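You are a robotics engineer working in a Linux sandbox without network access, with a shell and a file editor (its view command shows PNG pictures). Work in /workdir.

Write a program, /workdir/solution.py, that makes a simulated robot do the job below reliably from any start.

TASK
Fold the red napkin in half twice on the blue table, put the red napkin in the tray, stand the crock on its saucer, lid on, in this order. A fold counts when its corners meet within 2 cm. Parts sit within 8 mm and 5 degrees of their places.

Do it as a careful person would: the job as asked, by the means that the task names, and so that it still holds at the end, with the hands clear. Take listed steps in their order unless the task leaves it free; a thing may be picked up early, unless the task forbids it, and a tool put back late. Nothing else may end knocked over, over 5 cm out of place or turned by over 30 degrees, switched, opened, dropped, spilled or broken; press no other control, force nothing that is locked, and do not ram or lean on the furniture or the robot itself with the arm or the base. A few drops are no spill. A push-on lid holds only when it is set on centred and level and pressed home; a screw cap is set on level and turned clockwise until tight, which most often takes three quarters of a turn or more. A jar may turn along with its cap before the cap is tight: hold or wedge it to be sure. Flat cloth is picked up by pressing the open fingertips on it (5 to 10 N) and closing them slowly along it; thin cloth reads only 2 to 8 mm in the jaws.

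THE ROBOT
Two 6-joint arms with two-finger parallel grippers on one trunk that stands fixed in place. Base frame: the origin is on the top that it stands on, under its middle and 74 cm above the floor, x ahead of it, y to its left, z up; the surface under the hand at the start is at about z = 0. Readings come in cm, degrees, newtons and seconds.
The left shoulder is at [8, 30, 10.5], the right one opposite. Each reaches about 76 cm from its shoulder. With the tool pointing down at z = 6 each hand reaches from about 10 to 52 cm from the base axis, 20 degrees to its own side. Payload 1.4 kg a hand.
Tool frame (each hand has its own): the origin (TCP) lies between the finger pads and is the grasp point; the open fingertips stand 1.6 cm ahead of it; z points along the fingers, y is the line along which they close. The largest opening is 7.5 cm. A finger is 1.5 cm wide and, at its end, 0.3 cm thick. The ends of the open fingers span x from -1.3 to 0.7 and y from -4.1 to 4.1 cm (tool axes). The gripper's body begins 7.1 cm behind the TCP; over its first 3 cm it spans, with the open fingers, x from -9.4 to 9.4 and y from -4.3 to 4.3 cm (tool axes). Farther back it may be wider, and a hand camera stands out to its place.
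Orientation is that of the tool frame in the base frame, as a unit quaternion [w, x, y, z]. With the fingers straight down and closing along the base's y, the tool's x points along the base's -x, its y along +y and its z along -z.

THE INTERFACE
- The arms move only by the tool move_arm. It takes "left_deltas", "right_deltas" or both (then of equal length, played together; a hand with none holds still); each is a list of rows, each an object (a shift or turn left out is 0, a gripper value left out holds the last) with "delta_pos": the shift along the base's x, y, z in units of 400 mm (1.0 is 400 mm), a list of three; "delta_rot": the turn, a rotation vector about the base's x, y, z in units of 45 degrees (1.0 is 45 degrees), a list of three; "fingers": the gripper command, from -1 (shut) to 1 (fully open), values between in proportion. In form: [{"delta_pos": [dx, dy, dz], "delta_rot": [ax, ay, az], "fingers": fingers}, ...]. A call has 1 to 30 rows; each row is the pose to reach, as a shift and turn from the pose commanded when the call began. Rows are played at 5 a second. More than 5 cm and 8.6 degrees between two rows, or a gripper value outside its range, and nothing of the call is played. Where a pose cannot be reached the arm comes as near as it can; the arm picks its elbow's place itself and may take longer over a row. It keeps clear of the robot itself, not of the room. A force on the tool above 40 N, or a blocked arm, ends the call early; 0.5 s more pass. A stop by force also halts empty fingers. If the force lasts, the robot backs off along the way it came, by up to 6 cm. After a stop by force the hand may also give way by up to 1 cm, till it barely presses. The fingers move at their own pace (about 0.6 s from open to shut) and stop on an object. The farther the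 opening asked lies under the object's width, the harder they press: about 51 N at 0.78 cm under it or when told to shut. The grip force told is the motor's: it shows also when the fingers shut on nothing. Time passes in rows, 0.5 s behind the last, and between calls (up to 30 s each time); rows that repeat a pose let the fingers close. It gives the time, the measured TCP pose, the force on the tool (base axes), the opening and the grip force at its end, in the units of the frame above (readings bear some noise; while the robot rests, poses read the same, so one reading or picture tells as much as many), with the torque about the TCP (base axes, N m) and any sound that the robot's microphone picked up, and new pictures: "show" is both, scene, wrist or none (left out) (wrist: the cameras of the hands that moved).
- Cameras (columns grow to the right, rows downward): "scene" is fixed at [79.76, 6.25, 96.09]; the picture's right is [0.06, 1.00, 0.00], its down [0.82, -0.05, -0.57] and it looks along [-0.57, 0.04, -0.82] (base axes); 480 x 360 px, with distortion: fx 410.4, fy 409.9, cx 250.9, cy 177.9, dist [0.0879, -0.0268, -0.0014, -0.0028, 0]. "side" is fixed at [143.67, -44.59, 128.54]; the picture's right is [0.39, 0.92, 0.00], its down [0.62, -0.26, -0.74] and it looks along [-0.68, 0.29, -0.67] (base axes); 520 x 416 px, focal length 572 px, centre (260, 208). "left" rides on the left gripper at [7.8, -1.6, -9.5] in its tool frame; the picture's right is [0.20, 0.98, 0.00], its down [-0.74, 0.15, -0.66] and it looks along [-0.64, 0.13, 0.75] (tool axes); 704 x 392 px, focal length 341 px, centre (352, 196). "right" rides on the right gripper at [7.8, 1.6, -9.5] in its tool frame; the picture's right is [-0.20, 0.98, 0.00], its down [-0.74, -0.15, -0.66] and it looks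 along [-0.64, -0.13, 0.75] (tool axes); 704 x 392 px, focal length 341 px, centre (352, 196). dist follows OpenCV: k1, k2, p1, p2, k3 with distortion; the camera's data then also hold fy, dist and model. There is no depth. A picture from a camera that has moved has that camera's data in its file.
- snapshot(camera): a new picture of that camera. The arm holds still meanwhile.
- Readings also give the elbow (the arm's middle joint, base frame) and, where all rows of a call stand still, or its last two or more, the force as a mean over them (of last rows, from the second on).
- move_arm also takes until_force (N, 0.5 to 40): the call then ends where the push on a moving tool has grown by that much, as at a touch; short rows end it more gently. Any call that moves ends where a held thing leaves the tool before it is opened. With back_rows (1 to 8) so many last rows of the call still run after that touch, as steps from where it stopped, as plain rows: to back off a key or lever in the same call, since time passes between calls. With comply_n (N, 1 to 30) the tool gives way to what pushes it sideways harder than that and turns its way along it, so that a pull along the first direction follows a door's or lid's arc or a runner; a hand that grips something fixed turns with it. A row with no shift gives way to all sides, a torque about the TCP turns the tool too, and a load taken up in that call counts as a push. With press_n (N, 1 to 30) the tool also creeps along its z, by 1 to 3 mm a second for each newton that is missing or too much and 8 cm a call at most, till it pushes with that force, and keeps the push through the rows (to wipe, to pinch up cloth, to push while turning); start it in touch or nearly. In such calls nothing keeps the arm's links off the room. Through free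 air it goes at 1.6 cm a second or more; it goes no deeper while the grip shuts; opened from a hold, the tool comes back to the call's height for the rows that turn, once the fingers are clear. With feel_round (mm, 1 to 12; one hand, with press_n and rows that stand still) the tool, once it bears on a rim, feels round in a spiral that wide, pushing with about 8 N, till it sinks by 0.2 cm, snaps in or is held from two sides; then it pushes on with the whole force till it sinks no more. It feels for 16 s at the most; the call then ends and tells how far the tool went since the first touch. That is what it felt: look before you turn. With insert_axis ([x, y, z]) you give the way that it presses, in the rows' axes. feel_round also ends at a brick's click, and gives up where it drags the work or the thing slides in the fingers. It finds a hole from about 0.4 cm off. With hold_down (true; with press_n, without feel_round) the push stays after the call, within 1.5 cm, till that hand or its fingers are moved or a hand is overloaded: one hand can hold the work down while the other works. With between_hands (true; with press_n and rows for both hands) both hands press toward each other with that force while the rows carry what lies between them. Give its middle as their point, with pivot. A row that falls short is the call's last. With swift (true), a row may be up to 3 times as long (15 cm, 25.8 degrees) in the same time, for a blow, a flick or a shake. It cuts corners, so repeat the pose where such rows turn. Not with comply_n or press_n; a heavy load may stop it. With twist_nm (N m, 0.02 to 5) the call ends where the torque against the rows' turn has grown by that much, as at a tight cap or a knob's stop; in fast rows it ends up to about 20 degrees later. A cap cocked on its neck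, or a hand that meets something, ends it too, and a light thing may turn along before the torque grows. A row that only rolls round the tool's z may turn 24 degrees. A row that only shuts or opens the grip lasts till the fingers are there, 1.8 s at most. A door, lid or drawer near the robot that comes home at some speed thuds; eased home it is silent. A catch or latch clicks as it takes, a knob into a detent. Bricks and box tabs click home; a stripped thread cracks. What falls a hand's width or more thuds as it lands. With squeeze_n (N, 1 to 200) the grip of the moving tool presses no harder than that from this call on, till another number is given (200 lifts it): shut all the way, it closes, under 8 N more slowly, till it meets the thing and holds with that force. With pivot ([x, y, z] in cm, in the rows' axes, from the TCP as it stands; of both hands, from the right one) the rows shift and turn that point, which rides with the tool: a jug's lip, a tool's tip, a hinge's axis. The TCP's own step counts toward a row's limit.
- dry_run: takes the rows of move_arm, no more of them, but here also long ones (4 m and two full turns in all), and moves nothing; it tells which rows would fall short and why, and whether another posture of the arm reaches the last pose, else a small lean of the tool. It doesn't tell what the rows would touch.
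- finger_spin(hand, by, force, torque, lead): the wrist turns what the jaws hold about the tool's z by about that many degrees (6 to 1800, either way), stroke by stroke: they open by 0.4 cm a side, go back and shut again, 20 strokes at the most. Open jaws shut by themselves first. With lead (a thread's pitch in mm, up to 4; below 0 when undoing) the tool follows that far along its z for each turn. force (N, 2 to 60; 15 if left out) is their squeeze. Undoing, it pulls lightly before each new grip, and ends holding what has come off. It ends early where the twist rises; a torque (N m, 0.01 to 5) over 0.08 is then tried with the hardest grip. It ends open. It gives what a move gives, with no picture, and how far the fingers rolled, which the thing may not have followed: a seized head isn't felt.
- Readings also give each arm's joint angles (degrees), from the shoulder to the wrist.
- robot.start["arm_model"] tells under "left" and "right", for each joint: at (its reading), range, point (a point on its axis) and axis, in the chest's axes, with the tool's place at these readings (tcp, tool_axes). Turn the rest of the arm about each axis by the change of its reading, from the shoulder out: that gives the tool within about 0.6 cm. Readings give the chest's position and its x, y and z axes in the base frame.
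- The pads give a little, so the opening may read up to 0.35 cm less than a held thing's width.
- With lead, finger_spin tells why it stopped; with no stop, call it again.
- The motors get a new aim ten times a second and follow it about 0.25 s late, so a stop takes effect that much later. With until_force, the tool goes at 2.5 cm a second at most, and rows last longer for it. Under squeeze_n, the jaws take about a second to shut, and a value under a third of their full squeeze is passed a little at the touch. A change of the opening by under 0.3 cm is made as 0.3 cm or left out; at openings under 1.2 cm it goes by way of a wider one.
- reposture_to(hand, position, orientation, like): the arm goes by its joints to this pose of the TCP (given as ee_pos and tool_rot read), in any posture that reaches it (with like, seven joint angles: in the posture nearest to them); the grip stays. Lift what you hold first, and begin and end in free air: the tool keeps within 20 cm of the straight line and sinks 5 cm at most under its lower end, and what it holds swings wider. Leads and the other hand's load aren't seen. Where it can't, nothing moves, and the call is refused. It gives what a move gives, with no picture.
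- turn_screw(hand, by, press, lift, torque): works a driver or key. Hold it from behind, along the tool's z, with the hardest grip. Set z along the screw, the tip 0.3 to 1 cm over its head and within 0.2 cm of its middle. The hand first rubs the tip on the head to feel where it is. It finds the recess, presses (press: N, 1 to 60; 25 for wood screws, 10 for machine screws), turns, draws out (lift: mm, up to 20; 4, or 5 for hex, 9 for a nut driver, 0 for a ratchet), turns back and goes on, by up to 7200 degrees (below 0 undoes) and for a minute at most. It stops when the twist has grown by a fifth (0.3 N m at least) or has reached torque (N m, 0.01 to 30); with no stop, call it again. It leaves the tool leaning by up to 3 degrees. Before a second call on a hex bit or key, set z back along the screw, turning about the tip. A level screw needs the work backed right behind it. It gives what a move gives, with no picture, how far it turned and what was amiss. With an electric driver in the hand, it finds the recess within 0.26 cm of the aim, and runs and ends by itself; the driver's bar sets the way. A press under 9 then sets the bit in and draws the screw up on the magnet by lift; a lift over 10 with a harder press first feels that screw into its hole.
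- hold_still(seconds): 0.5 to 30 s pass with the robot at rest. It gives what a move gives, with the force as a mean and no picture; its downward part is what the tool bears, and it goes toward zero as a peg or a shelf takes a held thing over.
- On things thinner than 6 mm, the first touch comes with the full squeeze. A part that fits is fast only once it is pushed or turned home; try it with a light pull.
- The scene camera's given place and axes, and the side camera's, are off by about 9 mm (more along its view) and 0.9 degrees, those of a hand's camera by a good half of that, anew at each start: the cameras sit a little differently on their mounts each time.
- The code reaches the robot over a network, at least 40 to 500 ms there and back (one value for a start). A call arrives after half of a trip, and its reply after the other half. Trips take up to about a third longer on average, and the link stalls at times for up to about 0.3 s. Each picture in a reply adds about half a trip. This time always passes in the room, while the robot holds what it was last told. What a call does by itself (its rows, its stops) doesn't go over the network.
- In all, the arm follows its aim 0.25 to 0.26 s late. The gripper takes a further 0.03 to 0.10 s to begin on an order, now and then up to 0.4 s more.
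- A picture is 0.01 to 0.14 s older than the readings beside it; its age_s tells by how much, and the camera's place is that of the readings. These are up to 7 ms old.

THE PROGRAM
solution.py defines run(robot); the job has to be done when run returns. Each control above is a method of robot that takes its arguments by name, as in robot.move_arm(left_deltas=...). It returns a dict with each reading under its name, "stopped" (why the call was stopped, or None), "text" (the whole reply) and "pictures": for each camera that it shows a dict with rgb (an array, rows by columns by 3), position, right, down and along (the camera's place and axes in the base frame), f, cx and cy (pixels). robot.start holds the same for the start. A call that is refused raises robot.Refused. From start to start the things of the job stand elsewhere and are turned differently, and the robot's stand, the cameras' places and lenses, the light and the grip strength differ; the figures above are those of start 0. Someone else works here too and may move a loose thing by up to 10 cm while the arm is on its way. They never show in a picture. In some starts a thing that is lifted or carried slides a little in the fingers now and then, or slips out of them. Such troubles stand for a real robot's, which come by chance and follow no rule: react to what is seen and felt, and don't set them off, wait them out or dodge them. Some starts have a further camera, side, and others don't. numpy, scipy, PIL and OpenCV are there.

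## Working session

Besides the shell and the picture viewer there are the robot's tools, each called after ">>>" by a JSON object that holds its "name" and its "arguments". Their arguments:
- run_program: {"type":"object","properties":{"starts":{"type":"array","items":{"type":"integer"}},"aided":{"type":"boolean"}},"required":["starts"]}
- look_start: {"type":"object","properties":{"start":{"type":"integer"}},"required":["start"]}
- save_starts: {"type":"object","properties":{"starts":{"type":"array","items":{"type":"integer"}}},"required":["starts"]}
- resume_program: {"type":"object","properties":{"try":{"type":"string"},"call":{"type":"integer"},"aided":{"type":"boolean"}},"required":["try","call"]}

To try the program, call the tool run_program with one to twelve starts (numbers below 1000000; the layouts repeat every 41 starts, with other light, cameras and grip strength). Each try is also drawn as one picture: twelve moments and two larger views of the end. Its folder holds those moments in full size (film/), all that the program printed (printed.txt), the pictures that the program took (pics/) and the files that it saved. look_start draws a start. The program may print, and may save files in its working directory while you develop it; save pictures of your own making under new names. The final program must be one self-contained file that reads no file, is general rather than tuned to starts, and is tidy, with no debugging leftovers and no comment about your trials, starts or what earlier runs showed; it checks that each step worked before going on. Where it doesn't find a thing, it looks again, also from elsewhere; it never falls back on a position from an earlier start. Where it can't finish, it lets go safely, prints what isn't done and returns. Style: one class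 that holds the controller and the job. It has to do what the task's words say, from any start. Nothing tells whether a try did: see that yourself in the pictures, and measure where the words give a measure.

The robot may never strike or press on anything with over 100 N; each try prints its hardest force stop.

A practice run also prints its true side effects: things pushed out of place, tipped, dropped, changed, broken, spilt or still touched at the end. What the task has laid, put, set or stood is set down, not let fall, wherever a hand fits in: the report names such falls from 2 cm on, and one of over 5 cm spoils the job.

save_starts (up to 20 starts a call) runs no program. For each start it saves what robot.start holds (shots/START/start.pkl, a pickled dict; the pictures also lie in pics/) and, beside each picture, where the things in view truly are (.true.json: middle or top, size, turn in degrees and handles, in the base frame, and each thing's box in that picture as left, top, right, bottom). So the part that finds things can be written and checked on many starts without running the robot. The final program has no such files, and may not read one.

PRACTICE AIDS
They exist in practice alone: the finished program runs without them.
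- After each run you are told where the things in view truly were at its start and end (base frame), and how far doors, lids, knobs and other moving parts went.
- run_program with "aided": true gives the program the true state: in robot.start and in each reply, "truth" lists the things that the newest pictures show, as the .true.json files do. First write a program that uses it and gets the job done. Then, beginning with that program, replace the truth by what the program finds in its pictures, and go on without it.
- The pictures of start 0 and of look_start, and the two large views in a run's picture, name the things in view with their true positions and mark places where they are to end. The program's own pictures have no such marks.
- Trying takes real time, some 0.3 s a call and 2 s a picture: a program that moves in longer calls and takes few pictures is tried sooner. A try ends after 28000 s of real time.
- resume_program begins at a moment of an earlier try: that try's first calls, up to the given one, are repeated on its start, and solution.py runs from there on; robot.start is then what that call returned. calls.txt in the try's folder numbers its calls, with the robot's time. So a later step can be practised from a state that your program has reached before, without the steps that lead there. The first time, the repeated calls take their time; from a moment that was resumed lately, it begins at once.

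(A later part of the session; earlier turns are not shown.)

```bash
cd /workdir; sed -n 1,260p dev/p5_spread.py
```

```text
    # ------------------------------------------------------------ room on the table

    def clearance(self, xy, things=STUFF):
        """Level distance from points to the nearest of these things or part of the robot's stand."""
        gaps = [distance_to(n, self.places[n], xy) for n in things] + [np.linalg.norm(xy, axis=-1) - 6]
        for hand in HANDS:
            local = np.abs(xy - BASE[hand]) - (4.5, 10)
            gaps.append(np.linalg.norm(np.maximum(local, 0), axis=-1) + np.minimum(local.max(-1), 0))
        return np.min(gaps, axis=0)

    def crockery(self):
        """The crock and the lid as balls."""
        return np.array([[*self.places["crock"][:2], 2, 6.5], [*self.places["lid"][:2], 0, 4.5]])

    def room(self, things):
        """The coarse map's points, and their distance from these things and the table's edge."""
        xy = plane(MAP_ORIGIN, MAP_STEP, MAP_SHAPE, 0)[..., :2]
        room = np.minimum(self.clearance(xy, things), self.inside + 1.5)
        return xy, np.where((self.inside > -1) & (xy[..., 0] > 0), room, -50).astype(np.float32)

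    def edge_distance(self, xy):
        """How far these points lie inside the table's edge."""
        cells = np.moveaxis((xy - MAP_ORIGIN) / MAP_STEP, -1, 0)
        return ndimage.map_coordinates(self.inside, cells, order=1, mode="nearest")

    def margin(self, xy):
        return self.edge_distance(np.reshape(xy, (-1, 2))).min()

    def best_zone(self, things):
        """Merit, middle and turn of the best square among these things on which to lay the napkin out."""
        xy, room = self.room(things)
        grid = (np.indices((91, 91)) - 45.0).transpose(1, 2, 0) * MAP_STEP
        best = (-np.inf,)
        for angle in range(-50, 51, 5):
            axes = turn(UP, angle)[:2, :2]
            score = cv2.erode(room, (np.abs(grid @ axes).max(2) <= SIDE / 2).astype(np.uint8))
            score = np.minimum(score, 4) + 2 * np.minimum(score, 0)
            for hand, side in zip(HANDS, (1, -1)):
                near, far = (np.linalg.norm(xy + axes @ (u, 14 * side) - BASE[hand], axis=2) for u in (-14, 14))
                score = score - 0.1 * np.maximum(far - 46, 0) - 0.7 * np.maximum(np.maximum(near, far) - 57, 0)
                score = score - 0.25 * np.maximum(18 - near, 0)
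                arm = xy + axes @ (-14, 14 * side) - BASE[hand]
                along = np.clip(-(arm @ BASE[hand]) / (arm ** 2).sum(2).clip(1), 0, 1)
                score = score - 0.4 * np.maximum(16 - np.linalg.norm(BASE[hand] + along[..., None] * arm, axis=2), 0)
            best = max(best, (score.max() - abs(angle) / 15, *xy[np.unravel_index(score.argmax(), score.shape)], angle))
        return best

    def plan_zone(self):
        """Choose that square; the things that have to make way for it."""
        options = []
        for movable in ((), ("lid",), ("crock",), ("lid", "crock")):
            merit, *zone = self.best_zone([n for n in STUFF if n not in movable])
            options.append((merit - 2.5 * len(movable), zone, movable))
            if max(options)[0] > 3 - 2.5 * max(1, len(movable)):
                break
        merit, zone, movable = max(options)
        self.middle, self.axes = vec(*zone[:2], 0), turn(UP, zone[2])
        self.near = min(HANDS, key=lambda h: np.linalg.norm(self.middle[:2] - BASE[h]))
        self.far = OTHER[self.near]
        return movable

    def at(self, ahead, aside, z, hand):
        """A point given from the middle of that square; aside counts toward this hand's side."""
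        return self.middle + self.axes @ vec(ahead, aside if hand == "left" else -aside, z)

    # ------------------------------------------------------------ handling cloth

    def hidden(self, camera):
        """Balls of the arms that stand between a camera and the table."""
        return [ball for h in HANDS for ball in body(h, self.angles(h) + self.errors[h][:6])[:6 if h == camera else None]
                if h != camera or ball[2] < 15]

    def map_napkin(self, hands, guess, matters=None, sharp=3.2):
        """Picture the napkin, which should lie about a ring of points, till its outline is known where it matters."""
        points = plane(guess.mean(0)[:2] - CELL * CELLS / 2, CELL, (CELLS, CELLS), guess[0, 2])
        evidence, red = np.zeros((2, CELLS, CELLS)), np.zeros((CELLS, CELLS))
        used = {h: [] for h in hands}
        wanted = guess
        for k in range(4):
            hand = min(hands, key=lambda h: np.linalg.norm(wanted.mean(0)[:2] - BASE[h]) + 12 * len(used[h]))
            used[hand].append(self.lookout(hand, wanted, 0.0, used[hand]))
            views = self.visit({hand: used[hand][-1]}, 0.0)
            if not k:
                views.append(self.look("scene"))
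                self.watch(views[-1])
            for view in views:
                new = cloth_evidence(view, points, self.hidden(view["name"]))
                evidence, red = np.maximum(evidence, new[:2]), np.where(new[0] > evidence[0], new[2], red)
            mask = silhouette(*evidence)
            if mask.sum() * CELL ** 2 > 30:
                edge = cv2.morphologyEx(mask, cv2.MORPH_GRADIENT, np.ones((7, 7), np.uint8)) > 0
                wanted = points[edge & (evidence.max(0) < sharp)]
                wanted = wanted[matters(wanted[:, :2])] if matters else wanted
                if len(wanted) < 40:
                    break
        if mask.sum() * CELL ** 2 <= 30:
            raise Unfinished("the napkin is not to be seen")
        self.places["napkin"] = points[mask > 0].mean(0)
        return shape_of(points[..., :2], mask, red)

    def stance(self, hand, point, across, opening, other=None, askew=90, roll=0, overhang=-0.3, slant=(0, 0)):
        """The tool's turn for a pinch at a point, closing as nearly along a direction as it can; or None."""
        others = body(OTHER[hand], self.aimed(OTHER[hand]) if other is None else other)
        options = []
        for step in range(0, 360, 10):
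            yaw, off = heading(across) + 90 + step, abs(wrap(step, 180))
            fingers = point + np.outer((-1, 1), turn(UP, yaw)[:2, 1]) * opening / 2
            rim = distance_to("tray", self.places["tray"], np.vstack([fingers, fingers + 1.2 * turn(UP, yaw)[:2, 0]]))
            room = min(self.clearance(fingers, RIMS).min() - 1, self.margin(fingers) + overhang, max(rim.min() - 0.9, -rim.max() - 1.8))
            cost = off / 20 + abs(wrap(yaw - heading(point - BASE[hand]) - roll)) / 100 + 3 * max(0, 1.0 - room)
            if off <= askew and room > 0.3:
                options += [(cost + abs(lean - turn(UP, yaw)[:2, 0] @ slant) / 15, yaw, lean) for lean in range(-30, 41, 5)]
        for cost, yaw, lean in sorted(options):
            R = tool(yaw, lean)
            low, high = (self.exactly(hand, vec(*point, z) - 1.6 * R[:, 2], R) for z in (-1, 4))
            if low is not None and high is not None and gap(low, others) > APART and gap(low[6:-1], self.crockery()) > 0.5:
                return R
        return None

    def edge_grip(self, hand, edge, way, opening, layers=1, **options):
        """The grip with one finger on the cloth and one on the table beside its edge; or None."""
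        point = edge + opening / 4 * way
        R = self.stance(hand, point, way, opening, **options)
        return None if R is None else Grip(point, dipped(R, -6.5 * (layers + 2 * math.hypot(*R[:2, 2])) / opening * way), way)

    def both(self, grip):
        """Grips for the two hands at once, by a function of a hand and the other's posture; or None."""
        grips, other = {}, REST[self.near]
        for hand in (self.far, self.near):
            grips[hand] = grip(hand, other)
            if grips[hand] is None:
                return None
            other = self.command(hand, vec(*grips[hand].point, 1.5), grips[hand].turn)
        return grips

    def nudge(self, shifts, step=2.5, **options):
        """Shift the hands' aims, keeping what settle() has made up for."""
        ways = {}
        for hand, shift in shifts.items():
            p, R = self.true(hand, self.aimed(hand))
            ways[hand] = [(p + shift, R)]
        return self.glide(ways, step=step, **options)

    def tip(self, hand):
        p, R = self.pose(hand)
        return p + 1.6 * R[:, 2]

    def level(self, xy):
        """Height of what lies under a point: the table or the tray's floor."""
        return 0.6 if distance_to("tray", self.places["tray"], xy[:2]) < 0 else 0.0

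    def press(self, grips, opening, within=0.3, firmer=0.0):
        """Set the fingertips down at each hand's point and turn, and press; how far they were sent below the touch."""
        # A leaning finger touches with its edge and slides ahead; the arm gives, which raises the finger farther from its base.
        touch = {h: vec(*(xy - 1.5 * R[:2, 2]), self.level(xy) + 0.5 * abs(R[2, 0])) for h, (xy, R, _) in grips.items()}
        turns = {h: dipped(R, (1.1 + 2 * firmer) * unit(xy - BASE[h])) for h, (xy, R, _) in grips.items()}
        above = lambda z: {h: (touch[h] + z * UP - 1.6 * R[:, 2], R) for h, R in turns.items()}
        self.swing({h: self.command(h, *self.within_reach(h, *pose)) for h, pose in above(9).items()}, {h: opening for h in grips})
        self.glide({h: [pose] for h, pose in above(2.5).items()}, step=3.0)
        self.settle(above(2.5), within, tries=2)
        if any(np.linalg.norm((self.tip(h) - touch[h])[:2]) > 1.2 for h in grips):
            self.nudge({h: 7 * UP for h in grips})
            raise Unfinished("a hand did not get to the napkin")
        depth = {h: 0.3 + firmer + 0.024 * np.linalg.norm(grip.point - BASE[h]) for h, grip in grips.items()}
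        self.nudge({h: (touch[h][2] - depth[h] - self.tip(h)[2]) * UP for h in grips}, step=0.8)
        more = {h: min(0.7, (10 - self.state[h + "_force"][2]) / 8) for h in grips if self.state[h + "_force"][2] < 7}
        if more:
            self.nudge({h: -d * UP for h, d in more.items()})
        return {h: d + more.get(h, 0) for h, d in depth.items()}

    def slide(self, grips, widths, share=0.5):
        """Take the pressed fingers through these openings while the one farther into the cloth stays; where that one is."""
        tracks, spots = {}, {}
        for hand, grip in grips.items():
            p, R = self.true(hand, self.aimed(hand))
            inner = R[:, 1] * np.sign(R[:2, 1] @ grip.way) * (1, 1, 0)
            spots[hand] = self.tip(hand) + self.jaws[hand] / 2 * inner
            q, tracks[hand] = self.aimed(hand), []
            for width in widths:
                ahead = self.posture(hand, p + share * (self.jaws[hand] - width) * inner, R)
                q = q if ahead is None or np.abs(ahead - q).max() > 6.5 else ahead
                tracks[hand].append(q)
        self.play(tracks, {h: widths for h in grips})
        return spots

    def pinch(self, grips, opening, share=0.5, **options):
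        """Press the open fingertips on the cloth, shut them slowly and lift a little; where the cloth was taken."""
        depth = self.press(grips, opening, **options)
        self.holding.update(grips)
        widths = np.linspace(opening, 1.3, math.ceil((opening - 1.3) / (1.1 if share else 1.5)) + 1)[1:]
        spots = self.slide(grips, np.r_[widths, [0] * (3 if share else 1)], share)
        self.nudge({h: vec(*2 * share * grip.way, 2.5 + depth[h]) for h, grip in grips.items()})
        return spots

    def holds(self, hand):
        return self.jaws[hand] == 0 and self.width(hand) > 0.04

    def let_go(self, hands, opening=4.0):
        """Open, draw the fingers back and make sure that no cloth has stayed on them."""
        low = {h: self.pose(h) for h in hands}
        ways = {h: [(p - 4 * R[:, 2] + z * UP, R) for z in (0, 5)] for h, (p, R) in low.items()}
        self.holding.difference_update(hands)
        for attempt in range(4):
            self.hold({h: opening for h in hands})
            self.glide({h: [self.within_reach(h, *pose) for pose in ways[h]] for h in hands}, step=3.0)
            self.hold({h: 0 for h in hands})
            hands = [h for h in hands if self.holds(h)]
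            if not hands:
                return
            self.glide({h: [(low[h][0] + UP, low[h][1])] for h in hands}, step=3.0)
            opening = (1.5, 7.5, 4.0, 4.0)[attempt]
        raise Unfinished("the napkin clings to a finger")

    def carry(self, ways, step=4.0, rest=0):
        """Take the fingertips that hold the napkin through these points, each with the tool's turn if the arm reaches so."""
        poses = {h: [] for h in ways}
        for stop in zip(*ways.values()):
            shift = self.leeway([(h, p - 1.6 * R[:, 2], R) for h, (p, R) in zip(ways, stop)])
            for hand, (p, R) in zip(ways, stop):
                R = self.true(hand, self.command(hand, p + shift - 1.6 * R[:, 2], R))[1]
                poses[hand].append((p + shift - 1.6 * R[:, 2], R))
        self.glide(poses, step=step, rest=rest)
        if self.state["stopped"] or not all(map(self.holds, ways)):
            raise Unfinished("the napkin slipped out of the fingers")

    def radial(self, hand, p, lean=15):
        return tool(heading(p[:2] - BASE[hand]), lean)

    def put_down(self):
        """Lower whatever the hands may still hold of the napkin onto the table, and clear them."""
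        hands = sorted(self.holding)
        idle = [h for h in HANDS if h not in hands]
        if idle:
            self.nudge({h: max(0.1, 10 - self.tip(h)[2]) * UP for h in idle})
            self.rest(*idle)
        if hands:
            if max(self.tip(h)[2] for h in hands) > 7:
                ends = {h: self.at(-5, 11, 3, h) for h in hands}
                self.glide({h: [(p + 1.6 * UP, self.radial(h, p))] for h, p in ends.items()})
            self.let_go(hands)

    # ------------------------------------------------------------ laying the napkin out

    def take(self, hand, shape, merit, inset=0.0, missed=0, **options):
        """Pinch the napkin at, or so far inside, the best tip of its outline that can be got at; where it is held."""
        for opening, layers in ((4.0, 1), (5.0, 1.8), (6.0, 2.5), (4.5, 0.7), (7.0, 2.0))[missed:]:
            score = merit(shape.rim) + 6 * pointed(shape)
            for _ in range(12):
                tip = shape.rim[score.argmax()]
                way = inward(shape, tip)
                grip = self.edge_grip(hand, tip + inset * way, way, opening, 0 if inset else layers, **options)
                if grip:
                    break
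                score[np.linalg.norm(shape.rim - tip, axis=1) < 3] -= 100
            else:
                break
            spot = self.pinch({hand: grip}, opening)[hand]
            if self.width(hand) > 0.11:
                return spot
```

```bash
cd /workdir; sed -n 261,500p dev/p5_spread.py
```

```text
            self.let_go([hand])
            shape = self.map_napkin([hand], ring(tip, 8, 0.3), lambda xy: np.linalg.norm(xy - tip, axis=1) < 9)
        raise Unfinished("the napkin could not be pinched")

    def stretch(self, middle, turns, span):
        """Draw the hands apart until the cloth between them is taut; the span at which it is."""
        while True:
            self.carry({h: [(middle + self.axes[:, 1] * side * span / 2, turns[h])] for h, side in zip(HANDS, (1, -1))}, rest=1)
            got = (self.tip("left") - self.tip("right")) @ self.axes[:, 1]
            if span - got > 2.5 or span > 39.5:
                return got
            span += 4.5

    def lay_out(self, square=False):
        """Lift the napkin with both hands and lay it on the table toward the robot; how far apart they hold it.

        If they hold two neighbouring corners squarely, the tools turn with the cloth, so that its edge stays straight.
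        """
        def pair(ahead, z, span):
            edge = max(12, span / 2)
            return {self.far: self.at(ahead, edge, z, self.far), self.near: self.at(ahead, edge - span, z, self.far)}

        def turns(slope):
            if not square:
                return {h: self.radial(h, self.at(-5, 12, 0, h)) for h in HANDS}
            down, across = turn(self.axes[:, 1], slope) @ self.axes[:, 0], {h: self.middle - self.at(0, 1, 0, h) for h in HANDS}
            return {h: aligned(sense[h] * (across[h] - down), -UP) for h in HANDS}

        def through(*stops, **options):
            self.carry({h: [(pair(ahead, z, span)[h], turns(slope)[h]) for ahead, z, slope in stops] for h in HANDS}, **options)
        tips = {h: self.tip(h) for h in HANDS}
        sense = {h: np.sign(self.pose(h)[1][:, 0] @ (tips[OTHER[h]] - tips[h])) for h in HANDS}
        span = np.linalg.norm((tips["left"] - tips["right"])[:2])
        raised = pair(4, 33, span - 2)
        self.carry({h: [(vec(*(0.96 * tips[h] + 0.04 * tips[OTHER[h]])[:2], 16), self.pose(h)[1]), (raised[h], turns(90)[h])]
                    for h in HANDS})
        span = self.stretch(sum(raised.values()) / 2, turns(90), span + 2) + 0.3
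        deep, low = (29, 1.5) if span < 33 else (25, 3.5)
        first, last = deep - 5, -13.5
        while np.linalg.norm(pair(first, 0, span)[self.far][:2] - BASE[self.far]) > 71:
            first -= 1
        last += max(0, self.leeway([(h, p + 1.6 * UP, turns(0)[h]) for h, p in pair(last, low, span).items()])[0])
        through((first, deep + 3, 90), rest=3)
        # Unless it is to stay, the far side is drawn in further, to where it is easily pinched.
        rise = 0 if square else 2 * max(0, last + deep - 11)
        through((first - 3, deep - 1, 80), (last + 9, 8 + rise / 2, 40), (last, low + rise, 0), (last, low, 0), step=3.0)
        return span

    def lift_heap(self, hand, shape):
        """Take the napkin by a part that sticks out or, if it is folded, by its top layer, and let it hang."""
        def merit(rim):
            cramped = 3 * np.maximum(4 - np.abs(self.clearance(rim)), 0)
            reach = np.linalg.norm(rim - BASE[hand], axis=1)
            return np.linalg.norm(rim - rim.mean(0), axis=1) - cramped - np.maximum(np.abs(reach - 36) - 16, 0)
        self.rest(OTHER[hand])
        loose, self.loose = self.loose, None
        if loose is None:
            here = self.take(hand, shape, merit)
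        else:
            here = self.take(hand, shape, lambda rim: -np.linalg.norm(rim - nearest(loose, BASE[hand]), axis=1), inset=2.8)
        self.carry({hand: [(vec(*(0.8 * here + 0.2 * self.middle)[:2], 30), self.radial(hand, here))]})

    def draw_out(self, shape):
        """Let the heap hang from one hand and trail it on the table; the other hand takes the corner that hung lowest."""
        near, far = self.near, self.far
        if np.linalg.norm(shape.rim - BASE[near], axis=1).min() > 50:
            self.lift_heap(far, shape)
            self.carry({far: [(p, self.radial(far, self.middle)) for p in (self.at(0, 12, 42, far), self.at(0, -3, 4, far))]})
            self.let_go([far])
            self.rest(far)
            shape = self.map_napkin([near], ring(self.middle, 12, 0.3))
        self.lift_heap(near, shape)
        top, end = self.at(2, 24, 40, far), self.at(-4, -20, 9, far)
        self.carry({near: [(p, self.radial(near, top)) for p in (self.at(2, 10, 45, far), top)]}, rest=3)
        self.carry({near: [(end, tool(0.6 * heading(top - end) + 0.4 * heading(end[:2] - BASE[near]), 25))]})
        way = unit((top - end)[:2])
        shape = self.map_napkin([far], ring(self.at(0, 5, 0, far), 9, 0.3), lambda xy: (xy - end[:2]) @ way > 12)
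        self.take(far, shape, lambda rim: rim @ way)

    def take_next(self, shape, way):
        """With the free hand take the corner, one side's length from the held one, that lies farthest along a way."""
        held = self.tip(self.far)[:2]

        def merit(rim):
            return rim @ way - 3 * np.maximum(np.abs(np.linalg.norm(rim - held, axis=1) - 26.5) - 5, 0)
        self.take(self.near, shape, merit)

    def side_corners(self, shape, ks):
        """The tips of the outline at two corners, if they are a side's length apart with straight cloth between; else None."""
        box = corners(shape, self.axes[:, 0])
        a, b = box[list(ks)]
        along = unit(a - b)
        edge = shape.rim[np.abs((shape.rim - a) @ (-along[1], along[0])) < 8]
        if abs(np.linalg.norm(a - b) - SIDE) < 2.5 and blunt(shape, (a, b)).max() < 2.8 and ragged(edge, box) < 2 and shape.area > 550:
            return {"left": nearest(shape.rim, a), "right": nearest(shape.rim, b)}
        return None

    def open_out(self):
        """Lay the napkin out from both hands, going from corner to corner till it hangs by one of its sides."""
        ahead = self.axes[:2, 0]
        for again in (True, True, True, False):
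            span = self.lay_out()
            self.let_go([self.near])
            held = self.tip(self.far)[:2]
            shape = self.map_napkin([self.near], ring(self.at(6, 0, 0, self.far), 15, 0.3), lambda xy: (xy - held) @ ahead > 10)
            if not again or (span < SIDE + 3 or shape.area > 700) and self.side_corners(shape, FAR):
                break
            self.take_next(shape, ahead)
        self.let_go([self.far])

    def side_grips(self, shape, tips):
        """Grips on two neighbouring corners, rolled so that the tools can turn with the cloth; or None."""
        return self.both(lambda h, other: self.edge_grip(h, tips[h], inward(shape, tips[h]), 4.0, other=other,
                                                         askew=50, roll=self.roll(h)))

    def roll(self, hand):
        return math.copysign(90, (self.at(0, 14, 0, hand)[:2] - BASE[hand]) @ self.axes[:2, 1])

    def take_side(self, grips):
        """Take two neighbouring corners, one with each hand."""
        self.pinch(grips, 4.0, share=0)
        for hand in [h for h in HANDS if self.width(h) <= 0.11]:
            self.let_go([hand])
            point = grips[hand].point
            shape = self.map_napkin([hand], ring(point, 8, 0.3), lambda xy: np.linalg.norm(xy - point, axis=1) < 9)
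            self.take(hand, shape, lambda rim: -np.linalg.norm(rim - point, axis=1), roll=self.roll(hand))

    def stroke(self, grips):
        """One finger of each hand holds the cloth down while the other slides out toward its edge."""
        self.rest(*[h for h in HANDS if h not in grips])
        depth = self.press(grips, 1.3)
        self.slide(grips, np.linspace(1.3, 7.0, 6)[1:], share=0.65)
        self.nudge({h: (6 + depth[h]) * UP for h in grips})

    def smooth(self, ends):
        """Stroke the cloth flat toward these ends, each a point and the way into the cloth; two at once if the hands reach."""
        def grip(hand, end, inner, other):
            for angle in (0, 20, -20, 40, -40):
                way = turn(UP, angle)[:2, :2] @ inner
                R = self.stance(hand, end + 1.7 * inner + 0.5 * way, way, 6.0, other, askew=10, overhang=9)
                if R is not None and self.margin(end + 5 * way) > 0.8:
                    return Grip(end + 1.7 * inner + 3.5 * way, dipped(R, 1.8 * way), way)
            return None
        grips = len(ends) == 2 and self.both(lambda h, other: grip(h, *ends[HANDS.index(h)], other))
        if grips:
            return self.stroke(grips)
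        for end, inner in ends:
            for hand in sorted(HANDS, key=lambda h: abs(np.linalg.norm(end - BASE[h]) - 36)):
                found = grip(hand, end, inner, REST[OTHER[hand]])
                if found:
                    self.stroke({hand: found})
                    break

    def shifts(self, box, overhang=0.0):
        """The shifts by which the napkin can be slid over the table, each with a cost for the way and the place."""
        found, room = [], self.clearance(border(box)).min()
        for shift in sorted(2.0 * (np.indices((17, 17)).reshape(2, -1).T - 8), key=np.linalg.norm):
            passing = [self.clearance(border(box + s * shift)).min() for s in (0.25, 0.5, 0.75, 1)]
            over = max(0, -self.margin(box + shift))
            if not shift.any() or min(passing) > min(0.5, room - 1) and over <= overhang:
                found.append((shift, 3 * max(0, 3.5 - passing[-1]) + over ** 2 + 0.1 * np.linalg.norm(shift) + 3 * shift.any()))
        return found

    def shove(self, box, shift):
        """Slide the napkin over the table with the fingertips; where its corners should be then."""
        middle, way = box.mean(0), unit(shift)
        point = middle + 0.55 * np.linalg.norm(max(border(box) - middle, key=lambda p: unit(p) @ way)) * way
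        for hand in sorted(HANDS, key=lambda h: self.awkward(h, [point, point + shift])) if shift.any() else ():
            R = self.stance(hand, point, way, 1.3, REST[OTHER[hand]])
            if R is not None:
                self.rest(OTHER[hand])
                depth = self.press({hand: Grip(point, R, way)}, 1.3)[hand]
                self.nudge({hand: vec(*(shift + 2 * way), 0)}, step=1.2)  # the arm gives before the cloth begins to slide
                self.nudge({hand: (7 + depth) * UP})
                return box + shift
        return box

    def into_reach(self, shape, box, tips):
        """The best short shift of the napkin after which the hands get at two of its corners; or None."""
        def works(shift):
            return self.side_grips(Shape(shape.cells + shift, shape.red, shape.rim + shift, shape.area), {h: tips[h] + shift for h in HANDS})
        shifts = [shift for shift, _ in sorted(self.shifts(box, 5.0), key=lambda s: s[1]) if 3 < np.linalg.norm(shift) < 8.5]
        return next((shift for shift in shifts if works(shift) and works(0.6 * shift)), None)

    def flatten(self, guess):
        """Map the napkin and, if it lies open, stroke its curled corners flat; its outline and corners."""
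        for limit in (1.0, 1.4, math.inf):
            shape = self.map_napkin(HANDS, guess)
            box = corners(shape, self.axes[:, 0])
            curled, guess = blunt(shape, box) > limit, ring(box.mean(0), 19, 0.3)
            if not curled.any() or not lies_open(shape, box):
                return shape, box
            for ks in (FAR, NEAR):
                self.smooth([over_corner(box, k) for k in ks if curled[k]])

    def spread(self):
        """Lay the napkin out flat; its outline, its corners and the grips for its first fold."""
        guess, last, shoves = ring(self.places["napkin"], 11, 0.3), NEAR, 0
        for k in range(12):
            shape, box = self.flatten(guess)
            if self.disturbed:
                self.make_room()
                continue
            # A corner that is tucked under on the far side would be hidden by the folds.
            flat = lies_open(shape, box) and blunt(shape, box[list(FAR)]).max() < 1.25 + 0.07 * k
            order = [NEAR, FAR] if flat or last == FAR else [FAR]
            tips = {ks: self.side_corners(shape, ks) for ks in order}
            grips = {ks: tips[ks] and self.side_grips(shape, tips[ks]) for ks in order}
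            if flat and grips[NEAR]:
                return shape, box, grips[NEAR]
            shift = self.into_reach(shape, box, tips[order[0]]) if tips[order[0]] and not grips[order[0]] and shoves < 2 else None
            if shift is not None:
                guess, shoves = ring(self.shove(box, shift).mean(0), 19, 0.3), shoves + 1
                continue
            guess, last, shoves = ring(self.middle, 19, 0.3), next((ks for ks in order if grips[ks]), None), 0
            if last:
                self.take_side(grips[last])
                self.lay_out(square=True)
                self.let_go(HANDS, 3.0)
                continue
            if shape.area > 650:
                across = unit((self.at(0, -1, 0, self.far) - self.middle)[:2])
                self.rest(self.near)
                self.take(self.far, shape, lambda rim: rim @ (0.5 * self.axes[:2, 0] - across))
                self.take_next(shape, across)
            else:
                self.draw_out(shape)
            self.open_out()
        raise Unfinished("the napkin would not lie flat")
```

```bash
cd /workdir; cat dev/p6_fold.py dev/p8_job.py dev/main.py
```

```text
    # ------------------------------------------------------------ folding

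    def carry_over(self, hands, way, goals):
        """Carry the pinched side over in an arc and let it go; goals() tells where the fingertips are to end by now."""
        def poses(hand, goal, stops):
            """The tool's x turns over with the cloth, but is kept from standing steeply."""
            start, x = starts[hand], first[hand]
            half, level = np.linalg.norm(goal - start) / 2, np.sign(x @ axis) * abs(x[:2] @ way) ** 3 * axis
            return [(vec(*(start + s * (goal - start)), max(z * half, 2.3)),
                     aligned(turn(axis, slope) @ x + math.sin(math.radians(slope)) * level, turn(axis, 30 * s) @ -UP))
                    for s, z, slope in stops]
        axis, starts = np.cross(UP, vec(*way, 0)), {h: self.tip(h)[:2] for h in hands}
        first = {h: unit(self.pose(h)[1][:, 0] * (1, 1, 0)) for h in hands}
        for stops in (((0.2, 0.45, 60), (0.5, 0.9, 90)), ((0.75, 0.52, 120), (0.9, 0.25, 155), (1, 0, 180))):
            ways = {h: poses(h, goal, stops) for h, goal in goals().items()}
            self.carry(ways, step=2.2)
        turns = {h: self.true(h, self.aimed(h))[1] for h in hands}
        self.settle({h: (ways[h][-1][0] - 1.6 * R[:, 2], R) for h, R in turns.items()}, tries=2)
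        self.let_go(hands, 3.0)

    def folded(self, guess, height):
        """The outline of the folded napkin, and its corners in the order of those guessed."""
        shape = self.map_napkin(HANDS, ring(guess.mean(0), 0.4 * sides(guess).max() + 4, height), sharp=6.0)
        box = corners(shape, self.axes[:, 0])
        box = min((np.roll(box, k, 0)[::step] for k in range(4) for step in (1, -1)), key=lambda b: np.linalg.norm(b - guess))
        self.loose = box[:1] if sides(guess).max() < 24 else box[list(FAR)]
        return shape, box

    def check_fold(self, box, hems, height, limit):
        """See that the corners meet where the top layer's hems are given, stroking them if not; the outline's corners."""
        size, limit = np.tile(vec(1, len(hems)) * SIDE / 2, 2), limit + self.lenience
        for angle in (15, 75, None):
            shape, box = self.folded(box, height)
            misshapen = max(np.abs(sides(box) - size).max() - 0.6, ragged(shape.rim, box))
            apart = [k for k, hem in hems.items() if misfit(shape, box, k, hem) > limit]
            if not apart and misshapen < max(1.6, limit + 0.2):
                return box
            if misshapen > 4.5 or angle is None:
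                raise Unfinished("the napkin's corners do not meet")
            self.smooth([over_corner(box, k, angle) for k in apart or hems])

    def fold_once(self, square, grips):
        """Carry the near corners of the flat napkin over to the far ones, which the pinch draws along a little."""
        def goals():
            found = followed(before, self.look("scene"), square[list(FAR)])
            ends.extend([] if found is None else [found])
            if not ends:
                raise Unfinished("the napkin has left its place")
            return {h: ends[-1].mean(0) + (side * span / 2 + aside, -2.75) @ square_to(ends[-1], way) for h, side in zip(HANDS, (1, -1))}

        def doubled(far):
            return far[[0, 0, 1, 1]] - np.outer((0, 1, 1, 0), SIDE / 2 * square_to(far, way)[1])
        way, ends = unit(square[0] + square[3] - square[1] - square[2]), []
        # The top layer will lie inside the second fold, which pushes it out at the end that is carried over then.
        box = doubled(square[list(FAR)])
        aside = 0.4 if self.second_fold(box, self.shifts(box))[3][0] else -0.4
        self.rest(*HANDS)
        before = self.look("scene")
        self.take_side(grips)
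        span = np.linalg.norm(self.tip("left") - self.tip("right"))
        if span < SIDE - 4.5:
            raise Unfinished("the napkin was not taken by its corners")
        self.carry_over(HANDS, way, goals)
        self.loose = ends[-1]
        return doubled(ends[-1])

    def awkward(self, hand, points):
        return np.maximum(0, np.abs(np.linalg.norm(np.reshape(points, (-1, 2)) - BASE[hand], axis=1) - 33) - 9).sum()

    def haul(self, hand, point):
        """How awkward it is for a hand to take the napkin at a point and bring it to the tray."""
        return self.awkward(hand, point) + 3 * max(0, np.linalg.norm(self.places["tray"][:2] - BASE[hand]) - 52)

    def second_fold(self, box, shifts):
        """The best way to fold the doubled napkin after one of these shifts: shift, hand, grip, and which corners go to which."""
        options = []
        for n, (shift, cost) in enumerate(shifts):
            middle = box.mean(0) + shift
            cost += min(self.haul(h, middle) for h in HANDS) / 2
            for ks in ((0, 1, 3, 2), (3, 2, 0, 1)):
                ends = (box[list(ks)] + shift).reshape(2, 2, 2).mean(1)
                facing = unit(ends[0] - middle) @ unit(self.places["tray"][:2] - middle)
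                options += [(cost + self.awkward(h, ends) + 40 * max(0, 0.3 - facing), n, h, ks) for h in HANDS]
        for _, n, hand, ks in sorted(options):
            start, end = (box[list(ks)] + shifts[n][0]).reshape(2, 2, 2)
            way, rested = square_to(start, end[0] - start[0])[1], REST[OTHER[hand]]
            grip = self.edge_grip(hand, start.mean(0), way, 6.0, 2, other=rested, askew=10)
            if grip and self.stance(hand, end.mean(0) - 4 * way, way, 3.0, rested, askew=10) is not None:
                return shifts[n][0], hand, grip, ks
        raise Unfinished("the doubled napkin is out of reach")

    def trail(self, hand, box):
        """The best way to draw the quartered napkin by its closed corner into the tray: cost, places and headings."""
        tray, inner = self.places["tray"], diagonal(box, 2)
        spot = box[2] + NIP * inner
        last, bend, back, first, ahead = np.reshape(np.meshgrid(
            tray[2] + np.arange(45, 360, 90), np.arange(-80, 81, 40), (10, 20, 32), np.arange(-70, 71, 35), (5, 14, 26)), (5, -1))
        ways = np.array([toward(last)])
        for _ in range(3):
            end = tray[:2] + (11.9 - NIP) * ways[-1]
            path = bezier([spot, spot + ahead[:, None] * toward(heading(-inner) + first), end - back[:, None] * toward(last + bend), end], 25)
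            ways = trailing(path, -inner, 14.0)
        across = ways[..., ::-1] * (-1, 1)
        cloth = np.array([path + (NIP - a) * ways + b * across for a, b in ((0, 0), (5.5, 5.5), (5.5, -5.5), (11, 11), (11, -11), (13, 0), (21, 0))])
        steps, arm = np.diff(path, axis=0), path - BASE[hand]
        lengths, reach = np.linalg.norm(steps, axis=2), np.linalg.norm(arm, axis=2)
        yaws = np.degrees(np.unwrap(np.arctan2(ways[..., 1], ways[..., 0]), axis=0))
        rolls = yaws - np.degrees(np.arctan2(arm[..., 1], arm[..., 0]))
        room = np.min([self.clearance(cloth, ("crock", "lid")), self.edge_distance(cloth) + 4,
                       1 + distance_to("saucer", self.places["saucer"], cloth) / 5], axis=(0, 1))
        cost = 0.05 * lengths.sum(0) + 0.02 * np.abs(np.diff(yaws, axis=0)).sum(0)
        cost += 6 * np.maximum(distance_to("tray", tray, cloth[:, -1]).max(0) + 3.2, 0)
        cost += (lengths * np.maximum(np.minimum(room[0], 1.5) - room[1:], 0)).sum(0)
        cost += 3 * np.maximum(0.2 * lengths - (steps * ways[:-1]).sum(2), 0).sum(0)
        cost += 2 * np.maximum(np.abs(reach - 38) - 19, 0).max(0) + 0.2 * np.maximum(np.ptp(rolls, axis=0) - 150, 0)
        best = cost.argmin()
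        return cost[best], path[:, best], yaws[:, best], rolls[0, best] - (rolls[:, best].max() + rolls[:, best].min()) / 2

    def tray_grip(self, box, shifts):
        """The best way to take the quartered napkin to the tray after one of these shifts: shift, hand, grip and trail."""
        inner, options = diagonal(box, 2), []
        near = sorted(shifts, key=lambda s: s[1] + min(self.haul(h, box[2] + s[0]) for h in HANDS))
        for shift, cost in shifts[:1] + near[:60:6]:
            for hand in HANDS:
                point, across = box[2] + shift + NIP * inner, vec(-inner[1], inner[0])
                least = 8 * shift.any() + cost * shift.any() + self.haul(hand, point) / 2
                if least < min([o[0] for o in options], default=60):
                    toil, path, yaws, roll = self.trail(hand, box + shift)
                    R = self.stance(hand, point, across, 6.5, REST[OTHER[hand]], askew=10, roll=roll)
                    if R is not None:
                        options.append((least + toil, shift, hand, Grip(point, R, across), path, yaws))
        if not options:
            raise Unfinished("the folded napkin is out of reach")
        return min(options, key=lambda o: o[0])[1:]

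    def square_up(self, box, hems):
        """Bring the doubled napkin to a good place for its second fold, stroke its corners flat and check them."""
        box = self.folded(self.shove(box, self.second_fold(box, self.shifts(box))[0]), 0.6)[1]
        for angle in (75, 45):
            self.smooth([over_corner(box, k, angle) for k in FAR])
        for again in (True, False):
            box = self.check_fold(box, {0: hems[[0, 1]], 3: hems[[2, 1]]}, 0.6, 1.25)
            shift = self.second_fold(box, self.shifts(box))[0]
            if not again or not shift.any():
                return box
            box = self.shove(box, shift)

    def fold_again(self, box, hems):
        """Carry one end of the doubled napkin over to the other.

        Gives its corners then, from the open one along that end, and the hems of the corner that lies on top.
        """
        def goals():
            found = followed(before, self.look("scene"), ends[0])
            ends.extend([] if found is None else [found])
            return {hand: ends[-1][0] + inset @ square_to(ends[-1], way)}
        _, hand, grip, ks = self.second_fold(box, [(np.zeros(2), 0)])
        start, *ends = box[list(ks)].reshape(2, 2, 2)
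        self.rest(*HANDS)
        before = self.look("scene")
        spot = self.pinch({hand: grip}, 6.0, within=0.15)[hand][:2]
        if self.width(hand) <= 0.11:
            raise Unfinished("the doubled napkin could not be pinched")
        way = square_to(start + ends[0], grip.way)[1]
        inset = square_to(start, way) @ (spot - start[0]) * (1, -1) + (0.4, 0.15)
        self.carry_over([hand], way, goals)
        box, hem = np.vstack([ends[-1], ends[-1][::-1] - SIDE / 2 * way]), hems[[min(ks[0], 2), 3]]
        self.loose = box[:1]
        self.smooth([(box[:2].mean(0) - way, -way)])
        self.smooth([over_corner(box, 0)])
        return self.check_fold(box, {0: hem}, 1.0, 1.65), hem

    def to_tray(self, box, hem):
        """Nip the quartered napkin's closed corner from both sides and draw it over the rim into the middle of the tray."""
        self.locate("tray", self.nearer_hand("tray"))
        shift, hand, grip, path, yaws = self.tray_grip(box, self.shifts(box))
        if shift.any():
            box = self.folded(self.shove(box, shift), 1.0)[1]
            _, hand, grip, path, yaws = self.tray_grip(box, [(np.zeros(2), 0)])
        self.rest(OTHER[hand])
        self.pinch({hand: grip}, 6.5, share=0, within=0.15, firmer=-0.4)
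        if self.width(hand) <= 0.11:
            raise Unfinished("the folded napkin could not be pinched")
        turns = heading(self.pose(hand)[1][:, 1]) - 90 + yaws - yaws[0]
        heights = np.minimum(1.5 + np.linalg.norm(path - path[-1], axis=1) / 2, 5.5)
        heights = np.maximum(heights, 10 - np.maximum(self.clearance(path, ("crock", "lid")) - 4, 0) * 2)
        self.carry({hand: [(vec(*path[k], heights[k]), tool(turns[k])) for k in range(2, 25, 2)]}, step=2.0)
        self.let_go([hand], 3.0)
        box = self.places["tray"][:2] + (box - box.mean(0)) @ turn(UP, yaws[0] - yaws[-1])[:2, :2]
        box = self.check_fold(box, {0: hem}, 1.6, 1.8)
        if distance_to("tray", self.places["tray"], box).max() > -0.6:
            raise Unfinished("the napkin did not get into the tray")
        return box

    def fold_and_store(self):
        shape, square, grips = self.spread()
        pattern = hems(shape, square)
        box = self.square_up(self.fold_once(square, grips), pattern)
        return self.to_tray(*self.fold_again(box, pattern))

    # ------------------------------------------------------------ the job

    def prepare(self):
        self.survey()
        self.make_room()

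    def make_room(self):
        for name in self.plan_zone():
            self.make_way(name)
        self.disturbed = False

    def napkin(self, attempts=7):
        """Fold the napkin twice and put it in the tray; from the beginning again if a check fails."""
        for left in reversed(range(attempts)):
            try:
                return self.fold_and_store()
            except Unfinished:
                self.put_down()
                if not left:
                    raise
                self.lenience = min(0.4, self.lenience + 0.1)
                self.search("napkin")

    def do(self):
        steps = [("finding the things", self.prepare),
                 ("folding the napkin and putting it in the tray", self.napkin),
                 ("standing the crock on its saucer", lambda: self.stack("crock", "saucer", WELL)),
                 ("putting the lid on", lambda: self.stack("lid", "crock", SEAT))]
        try:
            while steps:
                steps[0][1]()
                steps.pop(0)
        except Unfinished as trouble:
            print(f"Stopped: {trouble}. Not done: {'; '.join(name for name, _ in steps)}.")
            self.put_down()
        self.swing(REST)


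def run(robot):
    Job(robot).do()
```

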